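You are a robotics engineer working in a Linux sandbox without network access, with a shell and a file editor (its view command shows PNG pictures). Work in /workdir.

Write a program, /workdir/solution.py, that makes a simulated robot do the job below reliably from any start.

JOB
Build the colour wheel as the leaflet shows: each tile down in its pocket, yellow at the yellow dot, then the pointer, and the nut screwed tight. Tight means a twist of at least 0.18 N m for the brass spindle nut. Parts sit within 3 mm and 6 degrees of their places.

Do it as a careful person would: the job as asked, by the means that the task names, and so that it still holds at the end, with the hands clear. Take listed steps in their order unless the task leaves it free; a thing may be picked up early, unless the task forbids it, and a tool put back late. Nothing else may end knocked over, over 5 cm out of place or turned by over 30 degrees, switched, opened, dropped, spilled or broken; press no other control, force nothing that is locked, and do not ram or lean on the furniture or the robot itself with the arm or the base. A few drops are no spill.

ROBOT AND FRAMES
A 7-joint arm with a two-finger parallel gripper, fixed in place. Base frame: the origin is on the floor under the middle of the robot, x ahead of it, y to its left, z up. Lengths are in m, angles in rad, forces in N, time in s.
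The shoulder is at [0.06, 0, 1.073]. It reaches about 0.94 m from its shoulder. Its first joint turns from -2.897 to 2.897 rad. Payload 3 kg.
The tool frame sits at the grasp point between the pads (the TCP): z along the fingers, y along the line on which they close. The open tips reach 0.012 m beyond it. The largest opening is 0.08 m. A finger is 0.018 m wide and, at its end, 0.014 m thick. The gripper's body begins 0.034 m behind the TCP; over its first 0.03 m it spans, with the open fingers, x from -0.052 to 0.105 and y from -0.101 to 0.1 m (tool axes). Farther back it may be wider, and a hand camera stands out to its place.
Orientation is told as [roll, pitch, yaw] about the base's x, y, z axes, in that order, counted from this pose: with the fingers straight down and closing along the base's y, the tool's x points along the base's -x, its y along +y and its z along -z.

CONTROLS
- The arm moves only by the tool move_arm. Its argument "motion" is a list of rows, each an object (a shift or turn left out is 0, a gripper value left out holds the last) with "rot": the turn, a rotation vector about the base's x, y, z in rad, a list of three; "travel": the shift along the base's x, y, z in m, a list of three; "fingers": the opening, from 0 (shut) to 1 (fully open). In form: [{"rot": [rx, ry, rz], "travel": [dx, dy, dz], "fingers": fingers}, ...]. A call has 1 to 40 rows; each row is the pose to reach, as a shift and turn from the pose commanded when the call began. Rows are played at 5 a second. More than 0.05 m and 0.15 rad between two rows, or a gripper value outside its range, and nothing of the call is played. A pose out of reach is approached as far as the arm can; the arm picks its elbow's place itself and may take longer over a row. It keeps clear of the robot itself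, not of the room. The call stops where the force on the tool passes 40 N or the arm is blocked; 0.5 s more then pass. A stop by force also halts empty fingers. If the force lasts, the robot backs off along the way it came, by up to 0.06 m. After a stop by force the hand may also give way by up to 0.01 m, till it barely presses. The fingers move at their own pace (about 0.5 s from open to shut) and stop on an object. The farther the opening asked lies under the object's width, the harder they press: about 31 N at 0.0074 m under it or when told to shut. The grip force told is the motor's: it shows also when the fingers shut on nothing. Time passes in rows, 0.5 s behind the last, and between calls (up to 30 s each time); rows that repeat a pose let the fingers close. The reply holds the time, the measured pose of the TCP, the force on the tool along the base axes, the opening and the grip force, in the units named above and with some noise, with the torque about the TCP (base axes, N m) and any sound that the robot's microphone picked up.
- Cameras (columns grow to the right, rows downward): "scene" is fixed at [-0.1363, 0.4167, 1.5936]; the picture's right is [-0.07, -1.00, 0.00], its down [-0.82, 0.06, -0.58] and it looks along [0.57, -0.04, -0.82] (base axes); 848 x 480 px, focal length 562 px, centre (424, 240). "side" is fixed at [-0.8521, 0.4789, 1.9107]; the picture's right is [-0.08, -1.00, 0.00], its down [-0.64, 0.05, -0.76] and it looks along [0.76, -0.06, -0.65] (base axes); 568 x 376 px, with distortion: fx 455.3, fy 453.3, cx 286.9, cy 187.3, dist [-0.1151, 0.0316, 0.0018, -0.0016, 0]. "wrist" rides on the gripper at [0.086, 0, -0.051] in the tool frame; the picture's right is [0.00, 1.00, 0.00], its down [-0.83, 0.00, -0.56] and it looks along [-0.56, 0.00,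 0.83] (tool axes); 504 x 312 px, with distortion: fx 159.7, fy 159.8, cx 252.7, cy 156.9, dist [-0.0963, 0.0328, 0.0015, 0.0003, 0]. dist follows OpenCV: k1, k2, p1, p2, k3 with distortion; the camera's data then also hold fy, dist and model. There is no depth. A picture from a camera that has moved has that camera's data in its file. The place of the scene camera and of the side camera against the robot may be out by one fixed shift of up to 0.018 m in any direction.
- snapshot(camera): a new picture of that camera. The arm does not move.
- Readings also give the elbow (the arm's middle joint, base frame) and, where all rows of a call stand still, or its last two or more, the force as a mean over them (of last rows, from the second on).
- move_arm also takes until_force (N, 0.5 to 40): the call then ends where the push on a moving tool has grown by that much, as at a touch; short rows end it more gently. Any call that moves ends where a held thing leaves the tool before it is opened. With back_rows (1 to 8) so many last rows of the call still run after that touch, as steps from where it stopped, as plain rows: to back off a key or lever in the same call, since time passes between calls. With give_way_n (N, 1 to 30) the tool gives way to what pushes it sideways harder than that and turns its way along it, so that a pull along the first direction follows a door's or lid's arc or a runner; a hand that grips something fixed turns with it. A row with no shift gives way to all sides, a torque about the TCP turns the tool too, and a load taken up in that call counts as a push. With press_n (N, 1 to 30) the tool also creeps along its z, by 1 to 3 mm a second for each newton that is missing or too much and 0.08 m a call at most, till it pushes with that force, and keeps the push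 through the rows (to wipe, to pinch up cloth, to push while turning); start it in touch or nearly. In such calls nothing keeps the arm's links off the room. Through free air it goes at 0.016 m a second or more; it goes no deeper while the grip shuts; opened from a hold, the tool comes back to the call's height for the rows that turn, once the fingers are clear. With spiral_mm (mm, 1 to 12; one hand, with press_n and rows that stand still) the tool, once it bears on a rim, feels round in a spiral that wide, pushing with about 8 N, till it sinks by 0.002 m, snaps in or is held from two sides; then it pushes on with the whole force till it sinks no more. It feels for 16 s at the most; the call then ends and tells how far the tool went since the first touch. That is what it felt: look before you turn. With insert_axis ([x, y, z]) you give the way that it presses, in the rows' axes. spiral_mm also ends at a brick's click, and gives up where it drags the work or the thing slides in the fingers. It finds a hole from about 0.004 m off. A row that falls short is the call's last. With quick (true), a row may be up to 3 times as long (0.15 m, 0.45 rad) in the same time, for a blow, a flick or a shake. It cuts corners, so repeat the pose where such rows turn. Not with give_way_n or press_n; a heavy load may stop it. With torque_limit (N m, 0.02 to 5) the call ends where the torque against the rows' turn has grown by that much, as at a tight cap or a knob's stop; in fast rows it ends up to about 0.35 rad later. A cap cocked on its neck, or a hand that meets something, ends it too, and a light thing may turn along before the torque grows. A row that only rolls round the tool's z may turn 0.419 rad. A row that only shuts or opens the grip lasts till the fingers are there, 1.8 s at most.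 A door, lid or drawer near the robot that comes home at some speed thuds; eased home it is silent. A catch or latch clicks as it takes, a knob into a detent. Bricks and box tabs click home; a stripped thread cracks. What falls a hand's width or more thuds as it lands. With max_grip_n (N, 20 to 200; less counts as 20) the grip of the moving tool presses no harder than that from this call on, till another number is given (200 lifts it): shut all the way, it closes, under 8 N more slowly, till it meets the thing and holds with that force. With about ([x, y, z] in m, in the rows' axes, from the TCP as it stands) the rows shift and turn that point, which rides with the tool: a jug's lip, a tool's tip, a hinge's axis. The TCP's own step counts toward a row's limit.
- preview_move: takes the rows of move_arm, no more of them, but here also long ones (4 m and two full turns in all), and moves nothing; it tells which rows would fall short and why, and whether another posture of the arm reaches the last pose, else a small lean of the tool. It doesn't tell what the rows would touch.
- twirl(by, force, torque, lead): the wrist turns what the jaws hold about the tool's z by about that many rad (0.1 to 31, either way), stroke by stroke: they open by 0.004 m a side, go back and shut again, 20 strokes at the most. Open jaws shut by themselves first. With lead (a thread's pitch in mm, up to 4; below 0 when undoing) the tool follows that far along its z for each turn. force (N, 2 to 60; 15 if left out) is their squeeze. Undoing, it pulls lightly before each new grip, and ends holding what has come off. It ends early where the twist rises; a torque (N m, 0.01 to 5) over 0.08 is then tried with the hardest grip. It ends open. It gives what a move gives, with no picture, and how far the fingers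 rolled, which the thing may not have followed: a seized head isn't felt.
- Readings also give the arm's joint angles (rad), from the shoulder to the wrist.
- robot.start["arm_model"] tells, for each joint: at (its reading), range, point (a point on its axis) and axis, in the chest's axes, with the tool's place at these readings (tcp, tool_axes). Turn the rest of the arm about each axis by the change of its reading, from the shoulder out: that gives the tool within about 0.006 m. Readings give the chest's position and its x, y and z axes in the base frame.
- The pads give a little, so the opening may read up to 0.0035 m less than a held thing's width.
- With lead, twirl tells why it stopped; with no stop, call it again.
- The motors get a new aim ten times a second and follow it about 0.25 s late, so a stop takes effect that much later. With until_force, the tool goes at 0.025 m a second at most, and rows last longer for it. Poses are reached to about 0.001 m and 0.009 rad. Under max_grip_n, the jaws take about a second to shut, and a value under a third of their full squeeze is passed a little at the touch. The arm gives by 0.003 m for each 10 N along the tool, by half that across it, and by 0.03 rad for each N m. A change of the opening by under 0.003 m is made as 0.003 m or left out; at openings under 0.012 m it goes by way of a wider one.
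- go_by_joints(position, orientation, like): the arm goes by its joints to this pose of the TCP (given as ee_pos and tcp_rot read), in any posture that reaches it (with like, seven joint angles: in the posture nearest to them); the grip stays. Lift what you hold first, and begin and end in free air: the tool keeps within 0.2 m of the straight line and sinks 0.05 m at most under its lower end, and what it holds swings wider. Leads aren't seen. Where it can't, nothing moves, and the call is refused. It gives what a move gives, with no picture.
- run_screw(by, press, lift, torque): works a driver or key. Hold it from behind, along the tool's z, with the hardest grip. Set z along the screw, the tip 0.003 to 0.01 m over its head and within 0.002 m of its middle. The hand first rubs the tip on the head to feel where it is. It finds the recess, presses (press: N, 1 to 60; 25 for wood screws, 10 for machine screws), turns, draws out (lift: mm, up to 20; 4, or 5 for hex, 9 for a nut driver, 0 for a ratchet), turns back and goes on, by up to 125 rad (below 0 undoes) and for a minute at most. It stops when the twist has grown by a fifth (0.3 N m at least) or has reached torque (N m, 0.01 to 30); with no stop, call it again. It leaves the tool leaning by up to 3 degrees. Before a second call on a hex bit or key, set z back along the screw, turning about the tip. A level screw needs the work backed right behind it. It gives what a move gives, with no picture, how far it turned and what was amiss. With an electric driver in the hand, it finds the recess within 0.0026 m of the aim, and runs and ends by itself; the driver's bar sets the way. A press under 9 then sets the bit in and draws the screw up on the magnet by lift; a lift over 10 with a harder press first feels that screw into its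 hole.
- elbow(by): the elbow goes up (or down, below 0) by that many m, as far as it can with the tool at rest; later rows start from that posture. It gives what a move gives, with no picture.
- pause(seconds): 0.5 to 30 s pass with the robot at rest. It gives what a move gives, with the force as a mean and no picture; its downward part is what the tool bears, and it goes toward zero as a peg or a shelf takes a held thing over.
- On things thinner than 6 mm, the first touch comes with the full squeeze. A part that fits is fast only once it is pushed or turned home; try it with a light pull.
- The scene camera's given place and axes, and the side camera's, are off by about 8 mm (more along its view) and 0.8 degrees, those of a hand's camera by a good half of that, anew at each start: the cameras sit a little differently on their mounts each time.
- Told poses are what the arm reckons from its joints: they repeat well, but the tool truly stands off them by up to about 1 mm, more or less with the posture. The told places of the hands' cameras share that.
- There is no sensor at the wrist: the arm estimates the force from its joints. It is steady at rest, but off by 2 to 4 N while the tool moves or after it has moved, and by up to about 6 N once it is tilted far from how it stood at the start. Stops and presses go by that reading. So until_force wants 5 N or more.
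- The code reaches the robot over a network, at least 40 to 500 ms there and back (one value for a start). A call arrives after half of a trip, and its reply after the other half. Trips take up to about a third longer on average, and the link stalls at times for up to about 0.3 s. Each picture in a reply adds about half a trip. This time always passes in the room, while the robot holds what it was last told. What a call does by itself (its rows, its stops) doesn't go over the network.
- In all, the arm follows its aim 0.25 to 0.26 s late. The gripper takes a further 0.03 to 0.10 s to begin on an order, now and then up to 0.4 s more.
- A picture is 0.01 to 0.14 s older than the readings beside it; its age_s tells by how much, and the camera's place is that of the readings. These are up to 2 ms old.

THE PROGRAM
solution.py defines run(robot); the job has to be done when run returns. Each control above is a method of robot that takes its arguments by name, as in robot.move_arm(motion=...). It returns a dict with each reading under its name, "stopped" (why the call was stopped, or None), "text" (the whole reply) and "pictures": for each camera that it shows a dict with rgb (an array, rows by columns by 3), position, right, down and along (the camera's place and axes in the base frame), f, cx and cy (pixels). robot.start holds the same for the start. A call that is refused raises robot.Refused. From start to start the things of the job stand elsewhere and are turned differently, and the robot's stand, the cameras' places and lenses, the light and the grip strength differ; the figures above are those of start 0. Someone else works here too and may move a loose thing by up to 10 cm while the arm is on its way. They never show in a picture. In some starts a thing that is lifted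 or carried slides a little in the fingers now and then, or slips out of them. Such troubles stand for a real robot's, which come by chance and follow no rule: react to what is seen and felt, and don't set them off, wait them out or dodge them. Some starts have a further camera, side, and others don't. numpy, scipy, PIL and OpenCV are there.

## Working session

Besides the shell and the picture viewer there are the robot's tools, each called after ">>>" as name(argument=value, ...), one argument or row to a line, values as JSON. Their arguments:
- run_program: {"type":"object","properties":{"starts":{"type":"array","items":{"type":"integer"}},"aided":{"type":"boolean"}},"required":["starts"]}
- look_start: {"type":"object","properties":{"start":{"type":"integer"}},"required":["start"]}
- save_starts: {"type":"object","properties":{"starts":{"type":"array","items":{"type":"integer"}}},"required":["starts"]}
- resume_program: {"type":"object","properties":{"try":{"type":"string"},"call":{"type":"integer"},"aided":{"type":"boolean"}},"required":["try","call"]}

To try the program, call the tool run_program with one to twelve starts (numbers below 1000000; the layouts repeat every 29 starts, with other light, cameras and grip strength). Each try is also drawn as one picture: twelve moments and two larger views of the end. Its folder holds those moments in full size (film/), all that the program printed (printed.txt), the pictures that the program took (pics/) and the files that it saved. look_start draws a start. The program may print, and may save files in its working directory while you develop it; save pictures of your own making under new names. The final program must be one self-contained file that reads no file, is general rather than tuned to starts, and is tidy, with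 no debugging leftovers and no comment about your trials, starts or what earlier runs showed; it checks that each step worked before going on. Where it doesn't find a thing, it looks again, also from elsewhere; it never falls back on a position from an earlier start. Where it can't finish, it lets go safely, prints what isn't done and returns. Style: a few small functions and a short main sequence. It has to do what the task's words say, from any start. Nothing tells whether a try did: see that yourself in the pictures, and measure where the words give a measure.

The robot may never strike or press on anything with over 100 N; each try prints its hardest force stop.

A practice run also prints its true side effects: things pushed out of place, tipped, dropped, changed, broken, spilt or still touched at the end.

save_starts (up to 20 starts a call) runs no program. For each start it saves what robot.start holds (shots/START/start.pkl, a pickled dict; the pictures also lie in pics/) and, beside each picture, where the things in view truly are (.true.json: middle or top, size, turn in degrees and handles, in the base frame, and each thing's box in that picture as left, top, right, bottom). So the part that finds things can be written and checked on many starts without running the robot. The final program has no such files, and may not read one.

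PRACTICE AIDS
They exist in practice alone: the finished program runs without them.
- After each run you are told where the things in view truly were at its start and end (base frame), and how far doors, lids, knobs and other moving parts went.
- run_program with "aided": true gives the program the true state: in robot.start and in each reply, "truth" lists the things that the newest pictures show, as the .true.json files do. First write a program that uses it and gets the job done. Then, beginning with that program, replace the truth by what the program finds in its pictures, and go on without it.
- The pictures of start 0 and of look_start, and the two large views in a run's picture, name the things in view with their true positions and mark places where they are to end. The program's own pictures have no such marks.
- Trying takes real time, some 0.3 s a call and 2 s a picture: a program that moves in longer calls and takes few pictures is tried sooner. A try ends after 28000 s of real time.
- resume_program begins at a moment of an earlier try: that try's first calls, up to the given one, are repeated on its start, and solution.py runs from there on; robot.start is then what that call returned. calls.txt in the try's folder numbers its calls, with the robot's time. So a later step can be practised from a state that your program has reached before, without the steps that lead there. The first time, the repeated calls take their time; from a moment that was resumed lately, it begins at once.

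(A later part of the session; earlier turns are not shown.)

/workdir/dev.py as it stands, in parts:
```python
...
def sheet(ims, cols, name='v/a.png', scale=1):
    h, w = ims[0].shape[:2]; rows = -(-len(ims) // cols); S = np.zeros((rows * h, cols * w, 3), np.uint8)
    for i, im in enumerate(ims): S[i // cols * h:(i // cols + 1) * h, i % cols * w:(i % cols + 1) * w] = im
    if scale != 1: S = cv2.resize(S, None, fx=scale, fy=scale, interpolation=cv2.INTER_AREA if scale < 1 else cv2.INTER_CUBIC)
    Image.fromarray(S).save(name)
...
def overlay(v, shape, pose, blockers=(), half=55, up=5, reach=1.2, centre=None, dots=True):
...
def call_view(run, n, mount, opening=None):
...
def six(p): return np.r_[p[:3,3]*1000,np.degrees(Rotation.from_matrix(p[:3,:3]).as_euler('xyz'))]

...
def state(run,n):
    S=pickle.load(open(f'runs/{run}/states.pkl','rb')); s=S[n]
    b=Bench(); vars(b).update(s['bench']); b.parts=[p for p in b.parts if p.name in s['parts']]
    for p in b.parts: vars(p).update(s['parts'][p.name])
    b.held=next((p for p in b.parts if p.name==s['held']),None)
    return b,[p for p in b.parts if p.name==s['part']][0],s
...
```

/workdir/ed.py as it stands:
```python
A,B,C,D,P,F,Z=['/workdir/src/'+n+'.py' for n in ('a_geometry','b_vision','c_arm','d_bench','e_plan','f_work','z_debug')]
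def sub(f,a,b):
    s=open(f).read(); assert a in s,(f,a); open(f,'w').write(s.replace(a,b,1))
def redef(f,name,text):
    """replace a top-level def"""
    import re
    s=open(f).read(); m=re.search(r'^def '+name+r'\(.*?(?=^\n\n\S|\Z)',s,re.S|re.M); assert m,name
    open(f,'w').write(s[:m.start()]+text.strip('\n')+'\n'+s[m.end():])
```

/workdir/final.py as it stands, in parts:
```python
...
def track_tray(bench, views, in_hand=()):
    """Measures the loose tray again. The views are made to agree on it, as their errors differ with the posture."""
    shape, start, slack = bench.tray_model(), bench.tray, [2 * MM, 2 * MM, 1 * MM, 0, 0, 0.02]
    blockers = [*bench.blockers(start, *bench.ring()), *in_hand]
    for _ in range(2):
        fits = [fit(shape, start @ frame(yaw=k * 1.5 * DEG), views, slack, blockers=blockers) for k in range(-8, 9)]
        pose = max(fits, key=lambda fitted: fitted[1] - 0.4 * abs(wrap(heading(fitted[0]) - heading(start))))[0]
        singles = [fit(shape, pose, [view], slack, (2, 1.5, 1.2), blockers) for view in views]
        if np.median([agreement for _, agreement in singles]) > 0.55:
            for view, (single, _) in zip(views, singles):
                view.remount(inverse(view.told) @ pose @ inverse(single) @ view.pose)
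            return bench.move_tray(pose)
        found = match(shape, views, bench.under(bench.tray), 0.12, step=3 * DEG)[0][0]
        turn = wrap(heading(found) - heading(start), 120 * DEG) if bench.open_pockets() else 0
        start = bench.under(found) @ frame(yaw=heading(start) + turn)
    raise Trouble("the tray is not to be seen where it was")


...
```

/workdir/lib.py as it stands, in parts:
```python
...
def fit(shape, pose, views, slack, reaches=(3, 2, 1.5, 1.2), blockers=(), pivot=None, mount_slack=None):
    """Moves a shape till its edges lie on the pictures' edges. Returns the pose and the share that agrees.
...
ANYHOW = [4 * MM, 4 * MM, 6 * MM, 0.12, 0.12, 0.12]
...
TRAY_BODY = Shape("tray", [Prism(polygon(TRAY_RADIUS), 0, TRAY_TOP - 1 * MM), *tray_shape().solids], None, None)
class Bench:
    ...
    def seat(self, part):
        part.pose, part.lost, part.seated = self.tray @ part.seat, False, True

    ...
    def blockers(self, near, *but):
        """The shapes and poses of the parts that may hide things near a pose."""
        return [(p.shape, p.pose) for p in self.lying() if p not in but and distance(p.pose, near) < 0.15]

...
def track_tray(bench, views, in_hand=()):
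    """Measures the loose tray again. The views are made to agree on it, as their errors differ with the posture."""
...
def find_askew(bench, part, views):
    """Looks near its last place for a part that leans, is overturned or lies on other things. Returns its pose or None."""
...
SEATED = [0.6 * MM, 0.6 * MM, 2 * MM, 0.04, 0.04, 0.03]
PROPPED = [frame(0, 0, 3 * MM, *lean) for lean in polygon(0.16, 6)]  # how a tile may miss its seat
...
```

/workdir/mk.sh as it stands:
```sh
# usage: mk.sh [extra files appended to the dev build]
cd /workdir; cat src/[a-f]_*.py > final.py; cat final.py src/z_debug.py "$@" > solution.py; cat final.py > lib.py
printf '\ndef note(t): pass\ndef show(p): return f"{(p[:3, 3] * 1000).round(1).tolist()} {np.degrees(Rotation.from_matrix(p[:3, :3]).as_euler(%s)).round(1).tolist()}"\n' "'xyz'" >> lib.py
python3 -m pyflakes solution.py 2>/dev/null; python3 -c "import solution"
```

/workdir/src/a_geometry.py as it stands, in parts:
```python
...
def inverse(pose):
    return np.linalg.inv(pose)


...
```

```bash
cd /workdir && python3 - <<'E'
from ed import *
sub(D,'for _, agreement in singles]) > 0.55','for _, agreement in singles]) > 0.5')
E
sh mk.sh && python3 -m pyflakes final.py 2>/dev/null | head; awk 'length>120' final.py | wc -l
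```

```text
8
```

>>> run_program(
  starts=[87,69,70,71,72,73,74,77,79,81,83,113],
)

```text
start 87: the program ran to its end; ended at 935 s after 443 calls; force stops 0; side effects: none; picture: runs/030_start87/film.png
truly, at the start (base frame, m): yellow ring tile middle [0.25, 0.498, 0.754], turned -63.0 degrees; amber ring tile middle [0.416, 0.53, 0.754], turned -36.0 degrees; orange ring tile middle [0.188, 0.42, 0.754], turned -37.0 degrees; vermilion ring tile middle [0.367, 0.467, 0.754], turned -53.0 degrees; red ring tile middle [0.269, 0.688, 0.754], turned -167.0 degrees; magenta ring tile middle [0.304, 0.437, 0.754], turned -50.0 degrees; violet ring tile middle [0.236, 0.6, 0.754], turned -39.0 degrees; indigo ring tile middle [0.247, 0.369, 0.754], turned 44.0 degrees; blue ring tile middle [0.499, 0.744, 0.754], turned -132.0 degrees; teal ring tile middle [0.189, 0.547, 0.754], turned -40.0 degrees; green ring tile middle [0.13, 0.492, 0.754], turned -160.0 degrees; lime ring tile middle [0.327, 0.58, 0.754], turned -98.0 degrees; yellow kite tile middle [0.59, 0.17, 0.754], turned 140.0 degrees; orange triangle tile middle [0.699, 0.131, 0.754], turned -71.0 degrees; red kite tile middle [0.651, 0.259, 0.754], turned -57.0 degrees; violet triangle tile middle [0.598, -0.025, 0.754], turned -33.0 degrees
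truly, at the end (base frame, m): yellow ring tile middle [0.532, 0.393, 0.776], turned -45.0 degrees; amber ring tile middle [0.556, 0.351, 0.776], turned -75.0 degrees; orange ring tile middle [0.556, 0.304, 0.776], turned -105.0 degrees; vermilion ring tile middle [0.532, 0.262, 0.776], turned -134.0 degrees; red ring tile middle [0.491, 0.238, 0.776], turned -165.0 degrees; magenta ring tile middle [0.444, 0.237, 0.776], turned 165.0 degrees; violet ring tile middle [0.403, 0.261, 0.776], turned 135.0 degrees; indigo ring tile middle [0.379, 0.303, 0.776], turned 105.0 degrees; blue ring tile middle [0.379, 0.35, 0.776], turned 75.0 degrees; teal ring tile middle [0.402, 0.391, 0.776], turned 46.0 degrees; green ring tile middle [0.444, 0.416, 0.776], turned 15.0 degrees; lime ring tile middle [0.491, 0.416, 0.776], turned -15.0 degrees; yellow kite tile middle [0.493, 0.353, 0.776], turned -45.0 degrees; orange triangle tile middle [0.519, 0.313, 0.776], turned -105.0 degrees; red kite tile middle [0.477, 0.292, 0.776], turned -165.0 degrees; violet triangle tile middle [0.431, 0.289, 0.776], turned 135.0 degrees
the yellow ring tile does not seem to sit right; trying again
The colour wheel is built and the nut is tight.

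start 69: the program ran to its end; ended at 1312 s after 601 calls; force stops 0; side effects: none; picture: runs/030_start69/film.png
truly, at the start (base frame, m): yellow ring tile middle [0.611, 0.265, 0.754], turned -84.0 degrees; amber ring tile middle [0.882, 0.282, 0.754], turned -32.0 degrees; orange ring tile middle [0.539, 0.318, 0.754], turned -68.0 degrees; vermilion ring tile middle [0.7, 0.197, 0.754], turned -128.0 degrees; red ring tile middle [0.854, 0.376, 0.754], turned -84.0 degrees; magenta ring tile middle [0.624, 0.182, 0.754], turned -97.0 degrees; violet ring tile middle [0.72, 0.421, 0.754], turned -30.0 degrees; indigo ring tile middle [0.533, 0.217, 0.754], turned -71.0 degrees; blue ring tile middle [0.764, 0.326, 0.754], turned -93.0 degrees; teal ring tile middle [0.618, 0.373, 0.754], turned -64.0 degrees; green ring tile middle [0.539, 0.399, 0.754], turned -136.0 degrees; lime ring tile middle [0.698, 0.31, 0.754], turned -98.0 degrees; yellow kite tile middle [0.642, -0.208, 0.754], turned 158.0 degrees; orange triangle tile middle [0.695, -0.316, 0.754], turned -90.0 degrees; red kite tile middle [0.735, -0.208, 0.754], turned -105.0 degrees; violet triangle tile middle [0.554, -0.317, 0.754], turned -93.0 degrees
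truly, at the end (base frame, m): yellow ring tile middle [0.762, 0.001, 0.776], turned -89.0 degrees; amber ring tile middle [0.75, -0.046, 0.776], turned -119.0 degrees; orange ring tile middle [0.716, -0.079, 0.776], turned -150.0 degrees; vermilion ring tile middle [0.671, -0.092, 0.776], turned -179.0 degrees; red ring tile middle [0.624, -0.081, 0.776], turned 151.0 degrees; magenta ring tile middle [0.59, -0.047, 0.776], turned 121.0 degrees; violet ring tile middle [0.577, -0.001, 0.776], turned 91.0 degrees; indigo ring tile middle [0.589, 0.046, 0.776], turned 60.0 degrees; blue ring tile middle [0.623, 0.08, 0.776], turned 30.0 degrees; teal ring tile middle [0.669, 0.092, 0.776], turned 1.0 degrees; green ring tile middle [0.714, 0.08, 0.776], turned -30.0 degrees; lime ring tile middle [0.749, 0.046, 0.776], turned -60.0 degrees; yellow kite tile middle [0.705, -0.001, 0.776], turned -90.0 degrees; orange triangle tile middle [0.696, -0.046, 0.776], turned -149.0 degrees; red kite tile middle [0.652, -0.032, 0.776], turned 150.0 degrees; violet triangle tile middle [0.616, -0.001, 0.776], turned 90.0 degrees
the magenta ring tile does not seem to sit right
the magenta ring tile does not seem to sit right
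the magenta ring tile does not seem to sit right
the magenta ring tile does not seem to sit right
the magenta ring tile was not found; trying again
the magenta ring tile does not seem to sit right
The colour wheel is built and the nut is tight.

start 70: the program ran to its end; ended at 978 s after 466 calls; force stops 0; side effects: none; picture: runs/030_start70/film.png
truly, at the start (base frame, m): yellow ring tile middle [0.348, 0.533, 0.754], turned -139.0 degrees; amber ring tile middle [0.497, 0.585, 0.754], turned -50.0 degrees; orange ring tile middle [0.279, 0.486, 0.754], turned 66.0 degrees; vermilion ring tile middle [0.443, 0.534, 0.754], turned -52.0 degrees; red ring tile middle [0.408, 0.786, 0.754], turned -65.0 degrees; magenta ring tile middle [0.407, 0.461, 0.754], turned -34.0 degrees; violet ring tile middle [0.315, 0.676, 0.754], turned 58.0 degrees; indigo ring tile middle [0.326, 0.424, 0.754], turned -51.0 degrees; blue ring tile middle [0.517, 0.701, 0.754], turned -134.0 degrees; teal ring tile middle [0.244, 0.55, 0.754], turned -43.0 degrees; green ring tile middle [0.224, 0.644, 0.754], turned -75.0 degrees; lime ring tile middle [0.435, 0.644, 0.754], turned -84.0 degrees; yellow kite tile middle [0.672, 0.223, 0.754], turned -42.0 degrees; orange triangle tile middle [0.786, 0.163, 0.754], turned -43.0 degrees; red kite tile middle [0.741, 0.277, 0.754], turned -45.0 degrees; violet triangle tile middle [0.716, 0.022, 0.754], turned -31.0 degrees
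truly, at the end (base frame, m): yellow ring tile middle [0.644, 0.433, 0.776], turned -45.0 degrees; amber ring tile middle [0.668, 0.391, 0.776], turned -76.0 degrees; orange ring tile middle [0.668, 0.344, 0.776], turned -105.0 degrees; vermilion ring tile middle [0.644, 0.302, 0.776], turned -136.0 degrees; red ring tile middle [0.603, 0.279, 0.776], turned -165.0 degrees; magenta ring tile middle [0.555, 0.278, 0.776], turned 165.0 degrees; violet ring tile middle [0.514, 0.303, 0.776], turned 135.0 degrees; indigo ring tile middle [0.491, 0.344, 0.776], turned 105.0 degrees; blue ring tile middle [0.491, 0.391, 0.776], turned 75.0 degrees; teal ring tile middle [0.515, 0.433, 0.776], turned 44.0 degrees; green ring tile middle [0.556, 0.457, 0.776], turned 15.0 degrees; lime ring tile middle [0.603, 0.457, 0.776], turned -15.0 degrees; yellow kite tile middle [0.605, 0.393, 0.776], turned -44.0 degrees; orange triangle tile middle [0.631, 0.354, 0.776], turned -105.0 degrees; red kite tile middle [0.589, 0.333, 0.776], turned -166.0 degrees; violet triangle tile middle [0.542, 0.33, 0.776], turned 135.0 degrees
the vermilion ring tile has moved; trying again
The colour wheel is built and the nut is tight.

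start 71: the program ran to its end; ended at 1201 s after 497 calls; force stops 0; side effects: none; picture: runs/030_start71/film.png
truly, at the start (base frame, m): yellow ring tile middle [0.185, 0.531, 0.754], turned -48.0 degrees; amber ring tile middle [0.369, 0.581, 0.754], turned -36.0 degrees; orange ring tile middle [0.108, 0.503, 0.754], turned 57.0 degrees; vermilion ring tile middle [0.309, 0.54, 0.754], turned 27.0 degrees; red ring tile middle [0.357, 0.822, 0.754], turned -10.0 degrees; magenta ring tile middle [0.283, 0.464, 0.754], turned -50.0 degrees; violet ring tile middle [0.221, 0.765, 0.754], turned -127.0 degrees; indigo ring tile middle [0.225, 0.41, 0.754], turned 3.0 degrees; blue ring tile middle [0.306, 0.737, 0.754], turned 22.0 degrees; teal ring tile middle [0.178, 0.677, 0.754], turned -127.0 degrees; green ring tile middle [0.075, 0.625, 0.754], turned 120.0 degrees; lime ring tile middle [0.243, 0.608, 0.754], turned -122.0 degrees; yellow kite tile middle [0.549, 0.237, 0.754], turned -52.0 degrees; orange triangle tile middle [0.693, 0.146, 0.754], turned -23.0 degrees; red kite tile middle [0.651, 0.235, 0.754], turned -45.0 degrees; violet triangle tile middle [0.591, 0.018, 0.754], turned -75.0 degrees
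truly, at the end (base frame, m): yellow ring tile middle [0.503, 0.431, 0.776], turned -44.0 degrees; amber ring tile middle [0.527, 0.39, 0.776], turned -74.0 degrees; orange ring tile middle [0.527, 0.342, 0.776], turned -104.0 degrees; vermilion ring tile middle [0.504, 0.301, 0.776], turned -134.0 degrees; red ring tile middle [0.463, 0.276, 0.776], turned -164.0 degrees; magenta ring tile middle [0.415, 0.276, 0.776], turned 166.0 degrees; violet ring tile middle [0.374, 0.299, 0.776], turned 135.0 degrees; indigo ring tile middle [0.349, 0.339, 0.776], turned 106.0 degrees; blue ring tile middle [0.349, 0.387, 0.776], turned 76.0 degrees; teal ring tile middle [0.372, 0.429, 0.776], turned 46.0 degrees; green ring tile middle [0.413, 0.453, 0.776], turned 16.0 degrees; lime ring tile middle [0.462, 0.454, 0.776], turned -14.0 degrees; yellow kite tile middle [0.463, 0.391, 0.776], turned -44.0 degrees; orange triangle tile middle [0.49, 0.352, 0.776], turned -104.0 degrees; red kite tile middle [0.448, 0.331, 0.776], turned -165.0 degrees; violet triangle tile middle [0.401, 0.327, 0.776], turned 135.0 degrees
the arm did not get there (stopped in row 6: the held thing left the tool; the commanded pose is now the measured one); trying again
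The colour wheel is built and the nut is tight.

start 72: the program ran to its end; ended at 1036 s after 450 calls; force stops 0; side effects: none; picture: runs/030_start72/film.png
truly, at the start (base frame, m): yellow ring tile middle [0.248, 0.422, 0.754], turned -53.0 degrees; amber ring tile middle [0.388, 0.464, 0.754], turned -45.0 degrees; orange ring tile middle [0.18, 0.358, 0.754], turned -41.0 degrees; vermilion ring tile middle [0.362, 0.412, 0.754], turned -49.0 degrees; red ring tile middle [0.423, 0.651, 0.754], turned -24.0 degrees; magenta ring tile middle [0.305, 0.359, 0.754], turned 42.0 degrees; violet ring tile middle [0.195, 0.594, 0.754], turned 64.0 degrees; indigo ring tile middle [0.253, 0.291, 0.754], turned 105.0 degrees; blue ring tile middle [0.365, 0.573, 0.754], turned 108.0 degrees; teal ring tile middle [0.156, 0.499, 0.754], turned -89.0 degrees; green ring tile middle [0.122, 0.422, 0.754], turned 130.0 degrees; lime ring tile middle [0.246, 0.528, 0.754], turned -133.0 degrees; yellow kite tile middle [0.596, 0.094, 0.754], turned -16.0 degrees; orange triangle tile middle [0.698, 0.037, 0.754], turned -49.0 degrees; red kite tile middle [0.661, 0.153, 0.754], turned -56.0 degrees; violet triangle tile middle [0.601, -0.054, 0.754], turned -44.0 degrees
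truly, at the end (base frame, m): yellow ring tile middle [0.539, 0.324, 0.776], turned -46.0 degrees; amber ring tile middle [0.563, 0.282, 0.776], turned -75.0 degrees; orange ring tile middle [0.561, 0.234, 0.776], turned -106.0 degrees; vermilion ring tile middle [0.537, 0.194, 0.776], turned -136.0 degrees; red ring tile middle [0.496, 0.17, 0.776], turned -166.0 degrees; magenta ring tile middle [0.448, 0.171, 0.776], turned 164.0 degrees; violet ring tile middle [0.407, 0.195, 0.776], turned 134.0 degrees; indigo ring tile middle [0.384, 0.237, 0.776], turned 104.0 degrees; blue ring tile middle [0.385, 0.284, 0.776], turned 74.0 degrees; teal ring tile middle [0.409, 0.326, 0.776], turned 44.0 degrees; green ring tile middle [0.45, 0.348, 0.776], turned 14.0 degrees; lime ring tile middle [0.499, 0.348, 0.776], turned -15.0 degrees; yellow kite tile middle [0.499, 0.285, 0.776], turned -45.0 degrees; orange triangle tile middle [0.524, 0.245, 0.776], turned -106.0 degrees; red kite tile middle [0.482, 0.225, 0.776], turned -166.0 degrees; violet triangle tile middle [0.436, 0.222, 0.776], turned 134.0 degrees
the red kite tile has shifted in the fingers; trying again
The colour wheel is built and the nut is tight.

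start 73: the program ran to its end; ended at 969 s after 446 calls; force stops 0; side effects: none; picture: runs/030_start73/film.png
truly, at the start (base frame, m): yellow ring tile middle [0.638, 0.216, 0.754], turned -94.0 degrees; amber ring tile middle [0.768, 0.116, 0.754], turned -82.0 degrees; orange ring tile middle [0.535, 0.224, 0.754], turned -73.0 degrees; vermilion ring tile middle [0.697, 0.127, 0.754], turned -97.0 degrees; red ring tile middle [0.841, 0.412, 0.754], turned 179.0 degrees; magenta ring tile middle [0.61, 0.123, 0.754], turned -110.0 degrees; violet ring tile middle [0.78, 0.239, 0.754], turned -94.0 degrees; indigo ring tile middle [0.534, 0.134, 0.754], turned -177.0 degrees; blue ring tile middle [0.875, 0.215, 0.754], turned 17.0 degrees; teal ring tile middle [0.676, 0.306, 0.754], turned 148.0 degrees; green ring tile middle [0.563, 0.329, 0.754], turned 161.0 degrees; lime ring tile middle [0.705, 0.206, 0.754], turned -115.0 degrees; yellow kite tile middle [0.653, -0.226, 0.754], turned -76.0 degrees; orange triangle tile middle [0.669, -0.328, 0.754], turned -98.0 degrees; red kite tile middle [0.761, -0.215, 0.754], turned 2.0 degrees; violet triangle tile middle [0.533, -0.366, 0.754], turned -106.0 degrees
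truly, at the end (base frame, m): yellow ring tile middle [0.762, -0.05, 0.776], turned -90.0 degrees; amber ring tile middle [0.749, -0.096, 0.776], turned -120.0 degrees; orange ring tile middle [0.716, -0.129, 0.776], turned -150.0 degrees; vermilion ring tile middle [0.67, -0.142, 0.776], turned -180.0 degrees; red ring tile middle [0.624, -0.13, 0.776], turned 149.0 degrees; magenta ring tile middle [0.59, -0.096, 0.776], turned 120.0 degrees; violet ring tile middle [0.578, -0.05, 0.776], turned 91.0 degrees; indigo ring tile middle [0.591, -0.004, 0.776], turned 60.0 degrees; blue ring tile middle [0.624, 0.03, 0.776], turned 30.0 degrees; teal ring tile middle [0.67, 0.042, 0.776], turned 0.0 degrees; green ring tile middle [0.716, 0.03, 0.776], turned -30.0 degrees; lime ring tile middle [0.75, -0.003, 0.776], turned -60.0 degrees; yellow kite tile middle [0.705, -0.05, 0.776], turned -90.0 degrees; orange triangle tile middle [0.696, -0.096, 0.776], turned -150.0 degrees; red kite tile middle [0.652, -0.081, 0.776], turned 150.0 degrees; violet triangle tile middle [0.617, -0.05, 0.776], turned 90.0 degrees
The colour wheel is built and the nut is tight.

start 74: the program ran to its end; ended at 1100 s after 440 calls; force stops 0; side effects: none; picture: runs/030_start74/film.png
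truly, at the start (base frame, m): yellow ring tile middle [0.318, 0.478, 0.754], turned -61.0 degrees; amber ring tile middle [0.487, 0.54, 0.754], turned -50.0 degrees; orange ring tile middle [0.246, 0.442, 0.754], turned -5.0 degrees; vermilion ring tile middle [0.436, 0.489, 0.754], turned -64.0 degrees; red ring tile middle [0.301, 0.722, 0.754], turned 51.0 degrees; magenta ring tile middle [0.387, 0.433, 0.754], turned -59.0 degrees; violet ring tile middle [0.304, 0.599, 0.754], turned 81.0 degrees; indigo ring tile middle [0.329, 0.359, 0.754], turned -50.0 degrees; blue ring tile middle [0.462, 0.631, 0.754], turned 9.0 degrees; teal ring tile middle [0.203, 0.534, 0.754], turned 139.0 degrees; green ring tile middle [0.194, 0.624, 0.754], turned -49.0 degrees; lime ring tile middle [0.368, 0.546, 0.754], turned -47.0 degrees; yellow kite tile middle [0.69, 0.203, 0.754], turned -30.0 degrees; orange triangle tile middle [0.78, 0.139, 0.754], turned 120.0 degrees; red kite tile middle [0.741, 0.261, 0.754], turned 49.0 degrees; violet triangle tile middle [0.665, 0.029, 0.754], turned 123.0 degrees
truly, at the end (base frame, m): yellow ring tile middle [0.605, 0.395, 0.776], turned -45.0 degrees; amber ring tile middle [0.629, 0.355, 0.776], turned -74.0 degrees; orange ring tile middle [0.63, 0.307, 0.776], turned -104.0 degrees; vermilion ring tile middle [0.607, 0.265, 0.776], turned -134.0 degrees; red ring tile middle [0.566, 0.241, 0.776], turned -164.0 degrees; magenta ring tile middle [0.519, 0.239, 0.776], turned 166.0 degrees; violet ring tile middle [0.477, 0.262, 0.776], turned 135.0 degrees; indigo ring tile middle [0.453, 0.304, 0.776], turned 106.0 degrees; blue ring tile middle [0.452, 0.351, 0.776], turned 76.0 degrees; teal ring tile middle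 [0.475, 0.393, 0.776], turned 46.0 degrees; green ring tile middle [0.516, 0.418, 0.776], turned 16.0 degrees; lime ring tile middle [0.564, 0.419, 0.776], turned -14.0 degrees; yellow kite tile middle [0.566, 0.355, 0.776], turned -44.0 degrees; orange triangle tile middle [0.592, 0.316, 0.776], turned -104.0 degrees; red kite tile middle [0.551, 0.295, 0.776], turned -164.0 degrees; violet triangle tile middle [0.505, 0.29, 0.776], turned 136.0 degrees
the fingers shut to 0.0 mm, which is not the orange triangle tile; trying again
The colour wheel is built and the nut is tight.

start 77: the program ran to its end; ended at 903 s after 432 calls; force stops 0; side effects: none; picture: runs/030_start77/film.png
truly, at the start (base frame, m): yellow ring tile middle [0.227, 0.422, 0.754], turned -44.0 degrees; amber ring tile middle [0.426, 0.45, 0.754], turned -165.0 degrees; orange ring tile middle [0.187, 0.365, 0.754], turned -94.0 degrees; vermilion ring tile middle [0.361, 0.414, 0.754], turned -49.0 degrees; red ring tile middle [0.444, 0.647, 0.754], turned 122.0 degrees; magenta ring tile middle [0.315, 0.354, 0.754], turned -65.0 degrees; violet ring tile middle [0.197, 0.631, 0.754], turned -66.0 degrees; indigo ring tile middle [0.254, 0.294, 0.754], turned -35.0 degrees; blue ring tile middle [0.403, 0.555, 0.754], turned -23.0 degrees; teal ring tile middle [0.15, 0.499, 0.754], turned -73.0 degrees; green ring tile middle [0.09, 0.444, 0.754], turned 154.0 degrees; lime ring tile middle [0.301, 0.497, 0.754], turned -35.0 degrees; yellow kite tile middle [0.58, 0.117, 0.754], turned 38.0 degrees; orange triangle tile middle [0.726, 0.029, 0.754], turned -54.0 degrees; red kite tile middle [0.669, 0.169, 0.754], turned 142.0 degrees; violet triangle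 tile middle [0.629, -0.082, 0.754], turned -51.0 degrees
truly, at the end (base frame, m): yellow ring tile middle [0.537, 0.327, 0.776], turned -45.0 degrees; amber ring tile middle [0.561, 0.286, 0.776], turned -75.0 degrees; orange ring tile middle [0.562, 0.238, 0.776], turned -105.0 degrees; vermilion ring tile middle [0.538, 0.196, 0.776], turned -135.0 degrees; red ring tile middle [0.497, 0.173, 0.776], turned -165.0 degrees; magenta ring tile middle [0.449, 0.173, 0.776], turned 165.0 degrees; violet ring tile middle [0.408, 0.196, 0.776], turned 136.0 degrees; indigo ring tile middle [0.384, 0.237, 0.776], turned 105.0 degrees; blue ring tile middle [0.384, 0.284, 0.776], turned 75.0 degrees; teal ring tile middle [0.408, 0.326, 0.776], turned 46.0 degrees; green ring tile middle [0.449, 0.35, 0.776], turned 16.0 degrees; lime ring tile middle [0.497, 0.35, 0.776], turned -15.0 degrees; yellow kite tile middle [0.498, 0.287, 0.776], turned -44.0 degrees; orange triangle tile middle [0.524, 0.248, 0.776], turned -105.0 degrees; red kite tile middle [0.482, 0.227, 0.776], turned -165.0 degrees; violet triangle tile middle [0.435, 0.223, 0.776], turned 135.0 degrees
The colour wheel is built and the nut is tight.

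start 79: the program ran to its end; ended at 1070 s after 457 calls; force stops 0; side effects: none; picture: runs/030_start79/film.png
truly, at the start (base frame, m): yellow ring tile middle [0.683, 0.236, 0.754], turned -104.0 degrees; amber ring tile middle [0.823, 0.158, 0.754], turned -86.0 degrees; orange ring tile middle [0.579, 0.237, 0.754], turned -95.0 degrees; vermilion ring tile middle [0.75, 0.149, 0.754], turned -19.0 degrees; red ring tile middle [0.901, 0.257, 0.754], turned -149.0 degrees; magenta ring tile middle [0.657, 0.125, 0.754], turned -86.0 degrees; violet ring tile middle [0.797, 0.368, 0.754], turned -28.0 degrees; indigo ring tile middle [0.577, 0.124, 0.754], turned -141.0 degrees; blue ring tile middle [0.828, 0.232, 0.754], turned -78.0 degrees; teal ring tile middle [0.681, 0.359, 0.754], turned -83.0 degrees; green ring tile middle [0.586, 0.373, 0.754], turned 142.0 degrees; lime ring tile middle [0.76, 0.225, 0.754], turned -77.0 degrees; yellow kite tile middle [0.684, -0.231, 0.754], turned 27.0 degrees; orange triangle tile middle [0.716, -0.354, 0.754], turned -93.0 degrees; red kite tile middle [0.808, -0.259, 0.754], turned -108.0 degrees; violet triangle tile middle [0.592, -0.364, 0.754], turned -83.0 degrees
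truly, at the end (base frame, m): yellow ring tile middle [0.809, -0.053, 0.776], turned -91.0 degrees; amber ring tile middle [0.796, -0.099, 0.776], turned -121.0 degrees; orange ring tile middle [0.761, -0.132, 0.776], turned -151.0 degrees; vermilion ring tile middle [0.715, -0.143, 0.776], turned 179.0 degrees; red ring tile middle [0.67, -0.13, 0.776], turned 149.0 degrees; magenta ring tile middle [0.637, -0.096, 0.776], turned 119.0 degrees; violet ring tile middle [0.625, -0.05, 0.776], turned 89.0 degrees; indigo ring tile middle [0.639, -0.004, 0.776], turned 59.0 degrees; blue ring tile middle [0.673, 0.029, 0.776], turned 29.0 degrees; teal ring tile middle [0.72, 0.041, 0.776], turned -1.0 degrees; green ring tile middle [0.766, 0.027, 0.776], turned -31.0 degrees; lime ring tile middle [0.798, -0.006, 0.776], turned -61.0 degrees; yellow kite tile middle [0.754, -0.052, 0.776], turned -91.0 degrees; orange triangle tile middle [0.743, -0.097, 0.776], turned -151.0 degrees; red kite tile middle [0.699, -0.082, 0.776], turned 149.0 degrees; violet triangle tile middle [0.665, -0.051, 0.776], turned 89.0 degrees
The colour wheel is built and the nut is tight.

start 81: the program ran to its end; ended at 1233 s after 514 calls; force stops 0; side effects: none; picture: runs/030_start81/film.png
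truly, at the start (base frame, m): yellow ring tile middle [0.36, 0.445, 0.754], turned -41.0 degrees; amber ring tile middle [0.501, 0.504, 0.754], turned -27.0 degrees; orange ring tile middle [0.283, 0.401, 0.754], turned -28.0 degrees; vermilion ring tile middle [0.467, 0.446, 0.754], turned -47.0 degrees; red ring tile middle [0.507, 0.729, 0.754], turned -118.0 degrees; magenta ring tile middle [0.42, 0.381, 0.754], turned -58.0 degrees; violet ring tile middle [0.302, 0.661, 0.754], turned -88.0 degrees; indigo ring tile middle [0.347, 0.354, 0.754], turned -146.0 degrees; blue ring tile middle [0.449, 0.566, 0.754], turned -134.0 degrees; teal ring tile middle [0.289, 0.556, 0.754], turned 82.0 degrees; green ring tile middle [0.221, 0.472, 0.754], turned -58.0 degrees; lime ring tile middle [0.379, 0.509, 0.754], turned -47.0 degrees; yellow kite tile middle [0.692, 0.149, 0.754], turned -32.0 degrees; orange triangle tile middle [0.825, 0.107, 0.754], turned -51.0 degrees; red kite tile middle [0.768, 0.237, 0.754], turned -33.0 degrees; violet triangle tile middle [0.731, -0.064, 0.754], turned -23.0 degrees
truly, at the end (base frame, m): yellow ring tile middle [0.645, 0.361, 0.776], turned -45.0 degrees; amber ring tile middle [0.668, 0.32, 0.776], turned -75.0 degrees; orange ring tile middle [0.668, 0.272, 0.776], turned -105.0 degrees; vermilion ring tile middle [0.644, 0.231, 0.776], turned -136.0 degrees; red ring tile middle [0.602, 0.207, 0.776], turned -165.0 degrees; magenta ring tile middle [0.554, 0.207, 0.776], turned 165.0 degrees; violet ring tile middle [0.514, 0.231, 0.776], turned 135.0 degrees; indigo ring tile middle [0.49, 0.273, 0.776], turned 105.0 degrees; blue ring tile middle [0.491, 0.321, 0.776], turned 75.0 degrees; teal ring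 tile middle [0.515, 0.362, 0.776], turned 45.0 degrees; green ring tile middle [0.556, 0.386, 0.776], turned 15.0 degrees; lime ring tile middle [0.604, 0.385, 0.776], turned -15.0 degrees; yellow kite tile middle [0.604, 0.322, 0.776], turned -45.0 degrees; orange triangle tile middle [0.631, 0.282, 0.776], turned -105.0 degrees; red kite tile middle [0.588, 0.261, 0.776], turned -165.0 degrees; violet triangle tile middle [0.542, 0.258, 0.776], turned 135.0 degrees
the blue kite tile has moved; trying again
the magenta ring tile does not seem to sit right; trying again
the arm did not get there (stopped in row 7: the held thing left the tool; the commanded pose is now the measured one); trying again
The colour wheel is built and the nut is tight.

start 83: the program ran to its end; ended at 912 s after 433 calls; force stops 0; side effects: none; picture: runs/030_start83/film.png
truly, at the start (base frame, m): yellow ring tile middle [0.288, 0.557, 0.754], turned -46.0 degrees; amber ring tile middle [0.437, 0.59, 0.754], turned -43.0 degrees; orange ring tile middle [0.202, 0.511, 0.754], turned -78.0 degrees; vermilion ring tile middle [0.378, 0.532, 0.754], turned -152.0 degrees; red ring tile middle [0.345, 0.775, 0.754], turned 113.0 degrees; magenta ring tile middle [0.332, 0.476, 0.754], turned -60.0 degrees; violet ring tile middle [0.299, 0.719, 0.754], turned -30.0 degrees; indigo ring tile middle [0.282, 0.392, 0.754], turned -161.0 degrees; blue ring tile middle [0.427, 0.726, 0.754], turned 98.0 degrees; teal ring tile middle [0.221, 0.599, 0.754], turned -139.0 degrees; green ring tile middle [0.095, 0.609, 0.754], turned -39.0 degrees; lime ring tile middle [0.382, 0.637, 0.754], turned -109.0 degrees; yellow kite tile middle [0.626, 0.234, 0.754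], turned -21.0 degrees; orange triangle tile middle [0.819, 0.138, 0.754], turned 124.0 degrees; red kite tile middle [0.688, 0.294, 0.754], turned -36.0 degrees; violet triangle tile middle [0.638, 0.048, 0.754], turned -52.0 degrees
truly, at the end (base frame, m): yellow ring tile middle [0.574, 0.432, 0.776], turned -45.0 degrees; amber ring tile middle [0.598, 0.392, 0.776], turned -75.0 degrees; orange ring tile middle [0.598, 0.344, 0.776], turned -105.0 degrees; vermilion ring tile middle [0.574, 0.302, 0.776], turned -135.0 degrees; red ring tile middle [0.533, 0.278, 0.776], turned -165.0 degrees; magenta ring tile middle [0.485, 0.279, 0.776], turned 165.0 degrees; violet ring tile middle [0.444, 0.302, 0.776], turned 134.0 degrees; indigo ring tile middle [0.42, 0.344, 0.776], turned 105.0 degrees; blue ring tile middle [0.42, 0.392, 0.776], turned 75.0 degrees; teal ring tile middle [0.444, 0.432, 0.776], turned 45.0 degrees; green ring tile middle [0.485, 0.456, 0.776], turned 15.0 degrees; lime ring tile middle [0.533, 0.456, 0.776], turned -15.0 degrees; yellow kite tile middle [0.535, 0.393, 0.776], turned -45.0 degrees; orange triangle tile middle [0.56, 0.354, 0.776], turned -105.0 degrees; red kite tile middle [0.518, 0.332, 0.776], turned -165.0 degrees; violet triangle tile middle [0.471, 0.329, 0.776], turned 135.0 degrees
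The colour wheel is built and the nut is tight.

start 113: the program ran to its end; ended at 958 s after 425 calls; force stops 0; side effects: none; picture: runs/030_start113/film.png
truly, at the start (base frame, m): yellow ring tile middle [0.543, 0.277, 0.754], turned 12.0 degrees; amber ring tile middle [0.709, 0.187, 0.754], turned 90.0 degrees; orange ring tile middle [0.455, 0.302, 0.754], turned -134.0 degrees; vermilion ring tile middle [0.639, 0.167, 0.754], turned -96.0 degrees; red ring tile middle [0.889, 0.309, 0.754], turned -125.0 degrees; magenta ring tile middle [0.562, 0.191, 0.754], turned -82.0 degrees; violet ring tile middle [0.641, 0.416, 0.754], turned -118.0 degrees; indigo ring tile middle [0.484, 0.2, 0.754], turned -68.0 degrees; blue ring tile middle [0.759, 0.343, 0.754], turned -59.0 degrees; teal ring tile middle [0.574, 0.345, 0.754], turned -95.0 degrees; green ring tile middle [0.495, 0.409, 0.754], turned 126.0 degrees; lime ring tile middle [0.631, 0.305, 0.754], turned 91.0 degrees; yellow kite tile middle [0.594, -0.207, 0.754], turned -94.0 degrees; orange triangle tile middle [0.637, -0.357, 0.754], turned 101.0 degrees; red kite tile middle [0.686, -0.227, 0.754], turned -84.0 degrees; violet triangle tile middle [0.485, -0.295, 0.754], turned -103.0 degrees
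truly, at the end (base frame, m): yellow ring tile middle [0.712, 0.0, 0.776], turned -90.0 degrees; amber ring tile middle [0.7, -0.046, 0.776], turned -120.0 degrees; orange ring tile middle [0.667, -0.08, 0.776], turned -150.0 degrees; vermilion ring tile middle [0.62, -0.093, 0.776], turned -180.0 degrees; red ring tile middle [0.574, -0.081, 0.776], turned 150.0 degrees; magenta ring tile middle [0.54, -0.047, 0.776], turned 120.0 degrees; violet ring tile middle [0.528, 0.0, 0.776], turned 90.0 degrees; indigo ring tile middle [0.54, 0.045, 0.776], turned 60.0 degrees; blue ring tile middle [0.574, 0.079, 0.776], turned 30.0 degrees; teal ring tile middle [0.62, 0.092, 0.776], turned 1.0 degrees; green ring tile middle [0.666, 0.08, 0.776], turned -30.0 degrees; lime ring tile middle [0.7, 0.046, 0.776], turned -60.0 degrees; yellow kite tile middle [0.656, -0.001, 0.776], turned -90.0 degrees; orange triangle tile middle [0.647, -0.046, 0.776], turned -150.0 degrees; red kite tile middle [0.602, -0.031, 0.776], turned 150.0 degrees; violet triangle tile middle [0.567, -0.001, 0.776], turned 90.0 degrees
the blue kite tile has moved; trying again
The colour wheel is built and the nut is tight.
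```

```bash
cd /workdir && cp final.py final_v30.py; grep -nE "^(HOME\? magenta|TROUBLE|ASKEW|PICKED (magenta|pointer|nut)|TRAY|STATE .* (magenta|pointer|nut)|  seen ring)" runs/030_start69/log.txt | cut -c1-150 | tail -50; for r in runs/030_*; do echo "$r $(grep -c '^TRAY' $r/log.txt) $(grep -c '^SPIRAL' $r/log.txt) $(grep '^GRIP pointer' $r/log.txt | cut -d' ' -f3)"; done
```

```text
43:  seen ring 7.9s [611, 265] q=0.85 h61 s0.65; [698, 310] q=0.81 h82 s0.67; [540, 318] q=0.80 h22 s0.74; [700, 196] q=0.81 h7 s0.67; [624, 182] q=0.
362:  seen ring 0.4s [882, 283] q=0.80 h42 s0.79; [855, 376] q=0.53 h355 s0.48; [859, 329] q=0.32 h180 s0.03
430:STATE 284 magenta ring tile try 1
442:PICKED magenta ring tile [180.0, 0.0] 0 w=0.0114
457:HOME? magenta ring tile Y 0.76 [0.1, -1.0, 0.9] [1.2, -1.1, -0.6]
619:HOME? magenta ring tile N 0.52 [0.0, -0.8, -3.0] [-0.1, -4.5, -0.1]
623:STATE 399 magenta ring tile try 2
631:HOME? magenta ring tile Y 0.59 [0.2, -0.5, 1.7] [-1.1, 2.0, 1.1]
653:HOME? magenta ring tile N 0.44 [-0.3, -0.1, 1.0] [-0.3, 0.2, -1.1]
657:STATE 411 magenta ring tile try 3
665:HOME? magenta ring tile Y 0.63 [0.3, -0.5, 1.7] [-1.2, 2.1, 1.0]
687:HOME? magenta ring tile N 0.49 [0.0, -0.8, -2.9] [-0.3, -4.5, -0.3]
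691:STATE 423 magenta ring tile try 4
699:HOME? magenta ring tile Y 0.61 [0.3, -0.4, 1.4] [-1.0, 2.2, 1.2]
721:HOME? magenta ring tile N 0.47 [-0.1, -0.3, 1.5] [-0.2, -0.5, -1.1]
725:STATE 435 magenta ring tile try 5
733:HOME? magenta ring tile N 0.53 [-0.2, -0.4, 1.3] [-1.6, 2.2, 1.2]
789:TROUBLE the magenta ring tile was not found
790:STATE 471 magenta ring tile try 6
799:HOME? magenta ring tile Y 0.60 [0.3, -0.4, 1.7] [-1.1, 2.0, 1.1]
821:HOME? magenta ring tile N 0.46 [-0.3, -0.2, 1.1] [-0.4, -0.4, -1.7]
825:STATE 484 magenta ring tile try 7
833:HOME? magenta ring tile N 0.57 [0.1, -0.6, 1.7] [-1.6, 2.0, 0.9]
835:ASKEW magenta ring tile [-88.5, -48.9, 26.7] [-1.3, -14.5, -149.3] 8s
836:STATE 490 magenta ring tile try 8
844:PICKED magenta ring tile [180.0, -5.0] 0 w=0.0114
853:STATE 502 magenta ring tile try 9
860:  seen ring 0.3s [549, -121] q=0.63 h323 s0.56
866:PICKED magenta ring tile [180.0, 0.0] 0 w=0.0114
879:HOME? magenta ring tile Y 0.83 [0.5, -0.6, 0.7] [-1.3, -0.3, 0.3]
905:HOME? magenta ring tile Y 0.87 [0.4, 0.5, -0.5] [-0.4, 0.6, 0.1]
909:STATE 528 pointer try 7
922:PICKED pointer [338.0, -30.0] 0 w=0.0198
932:STATE 543 pointer try 8
944:PICKED pointer [30.0, 0.0] 0 w=0.0205
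967:STATE 568 nut try 1
978:PICKED nut [30.0, 0.0] 0 w=0.0282
runs/030_start113 0 4 0.89/0.89
runs/030_start69 0 5 0.86/0.86
runs/030_start70 1 4 0.84/0.84
runs/030_start71 1 6 0.82/0.82
runs/030_start72 2 4 0.82/0.82
runs/030_start73 0 3 0.91/0.91
runs/030_start74 1 6 0.92/0.92
runs/030_start77 0 1 0.79/0.80
runs/030_start79 1 4 0.86/0.86
runs/030_start81 0 6 0.88/0.88
runs/030_start83 1 2 0.94/0.94
runs/030_start87 3 6 0.79/0.79
```

```bash
cd /workdir && rm -f v/a.png; cat > t110.py <<'E'
from dev import *
run='030_start69'
def snaps_after(run,n,k): return [int(l.split()[0][1:]) for l in open(f'runs/{run}/log.txt') if 'snap wrist' in l and int(l.split()[0][1:])>n][:k]
b,part,s=state(run,399); vs=[call_view(run,n,s['mount']) for n in snaps_after(run,399,3)]
track_tray(b,vs); seat=b.tray@part.seat; bl=b.blockers(seat,part)+[(TRAY_BODY,b.tray)]
ims=[overlay(v,part.shape,seat,bl,half=45,up=5) for v in vs]
for o in [np.eye(4)]+PROPPED:
    p,a=fit(part.shape,seat@o,vs,1.5*np.array(SEATED),blockers=bl); print(round(a,2),six(inverse(seat)@p).round(1))
p=find_askew(b,part,vs); print(six(inverse(seat)@p).round(1), fit(part.shape,p,vs,ANYHOW,blockers=bl)[1])
ims+=[overlay(v,part.shape,p,bl,half=45,up=5) for v in vs]
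sheet(ims,3)
E
python3 t110.py; grep -E "^(PICKED|SPIRAL|HOME)" runs/030_start69/log.txt | sed -n '/magenta/,/^PICKED pointer/p' | head -24 | cut -c1-110
```

```text
0.59 [ 0.2 -0.6  1.7 -1.4  2.   1. ]
0.56 [ 0.7 -0.7  1.9  7.7  1.1 -2.3]
0.52 [-1.3  0.2  2.7  5.4  6.2 -5. ]
0.6 [-0.5 -0.6  1.3 -2.6  4.2  2.1]
0.58 [-0.5 -0.9  2.3 -6.9  1.9  0.1]
0.54 [ 1.  -1.   1.5 -6.5 -8.6  0. ]
0.54 [  0.8   0.    3.9   3.6 -10.7   1.7]
[  8.2  -1.8   4.8  -1.2 -14.9   0.8] 0.8182603259061272
PICKED magenta ring tile [180.0, 0.0] 0 w=0.0114
SPIRAL stopped in row 5: it sank and bears again, or is held from two sides; the commanded pose is now the mea
HOME? magenta ring tile Y 0.76 [0.1, -1.0, 0.9] [1.2, -1.1, -0.6]
PICKED vermilion ring tile [0.0, 0.0] 0 w=0.0114
SPIRAL stopped in row 5: it sank and bears again, or is held from two sides; the commanded pose is now the mea
HOME? vermilion ring tile Y 0.98 [0.2, 0.8, -0.8] [0.1, -0.4, 0.4]
PICKED teal ring tile [0.0, 0.0] 0 w=0.0114
HOME? teal ring tile Y 0.88 [0.0, 0.0, -0.2] [0.1, -0.7, 0.5]
PICKED lime ring tile [0.0, 0.0] 0 w=0.0114
HOME? lime ring tile Y 0.98 [0.1, 0.1, -0.1] [0.5, 0.2, 0.4]
PICKED amber ring tile [97.0, 50.0] 0 w=0.0112
PICKED amber ring tile [0.0, 0.0] 0.028 w=0.0114
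SPIRAL stopped in row 5: it sank and bears again, or is held from two sides; the commanded pose is now the mea
HOME? amber ring tile Y 0.96 [0.1, 0.1, 0.8] [0.6, -0.1, 0.0]
HOME? yellow kite tile Y 0.91 [-0.3, -0.7, -0.4] [0.4, 1.0, -0.3]
HOME? red kite tile Y 0.76 [-0.1, -0.4, 0.2] [-1.2, 1.3, -0.4]
HOME? blue kite tile Y 0.84 [-0.5, 0.4, -0.4] [-0.2, 1.0, -0.5]
HOME? orange triangle tile Y 0.87 [0.4, -0.4, -0.8] [0.1, 1.3, 0.4]
HOME? violet triangle tile Y 0.90 [0.9, 0.0, -1.0] [0.2, 0.8, -0.3]
HOME? green triangle tile Y 0.90 [0.9, -0.1, -1.1] [0.1, 1.3, 0.1]
HOME? yellow ring tile Y 0.89 [0.4, 0.2, -0.4] [-0.2, 0.1, 0.8]
HOME? red ring tile Y 0.81 [0.2, 0.6, -0.1] [0.0, 0.8, 0.4]
HOME? blue ring tile Y 0.91 [0.8, -0.4, -0.9] [-0.3, 0.9, 0.0]
HOME? orange ring tile Y 0.88 [-0.5, -0.2, 0.2] [-0.2, 0.3, -0.4]
```

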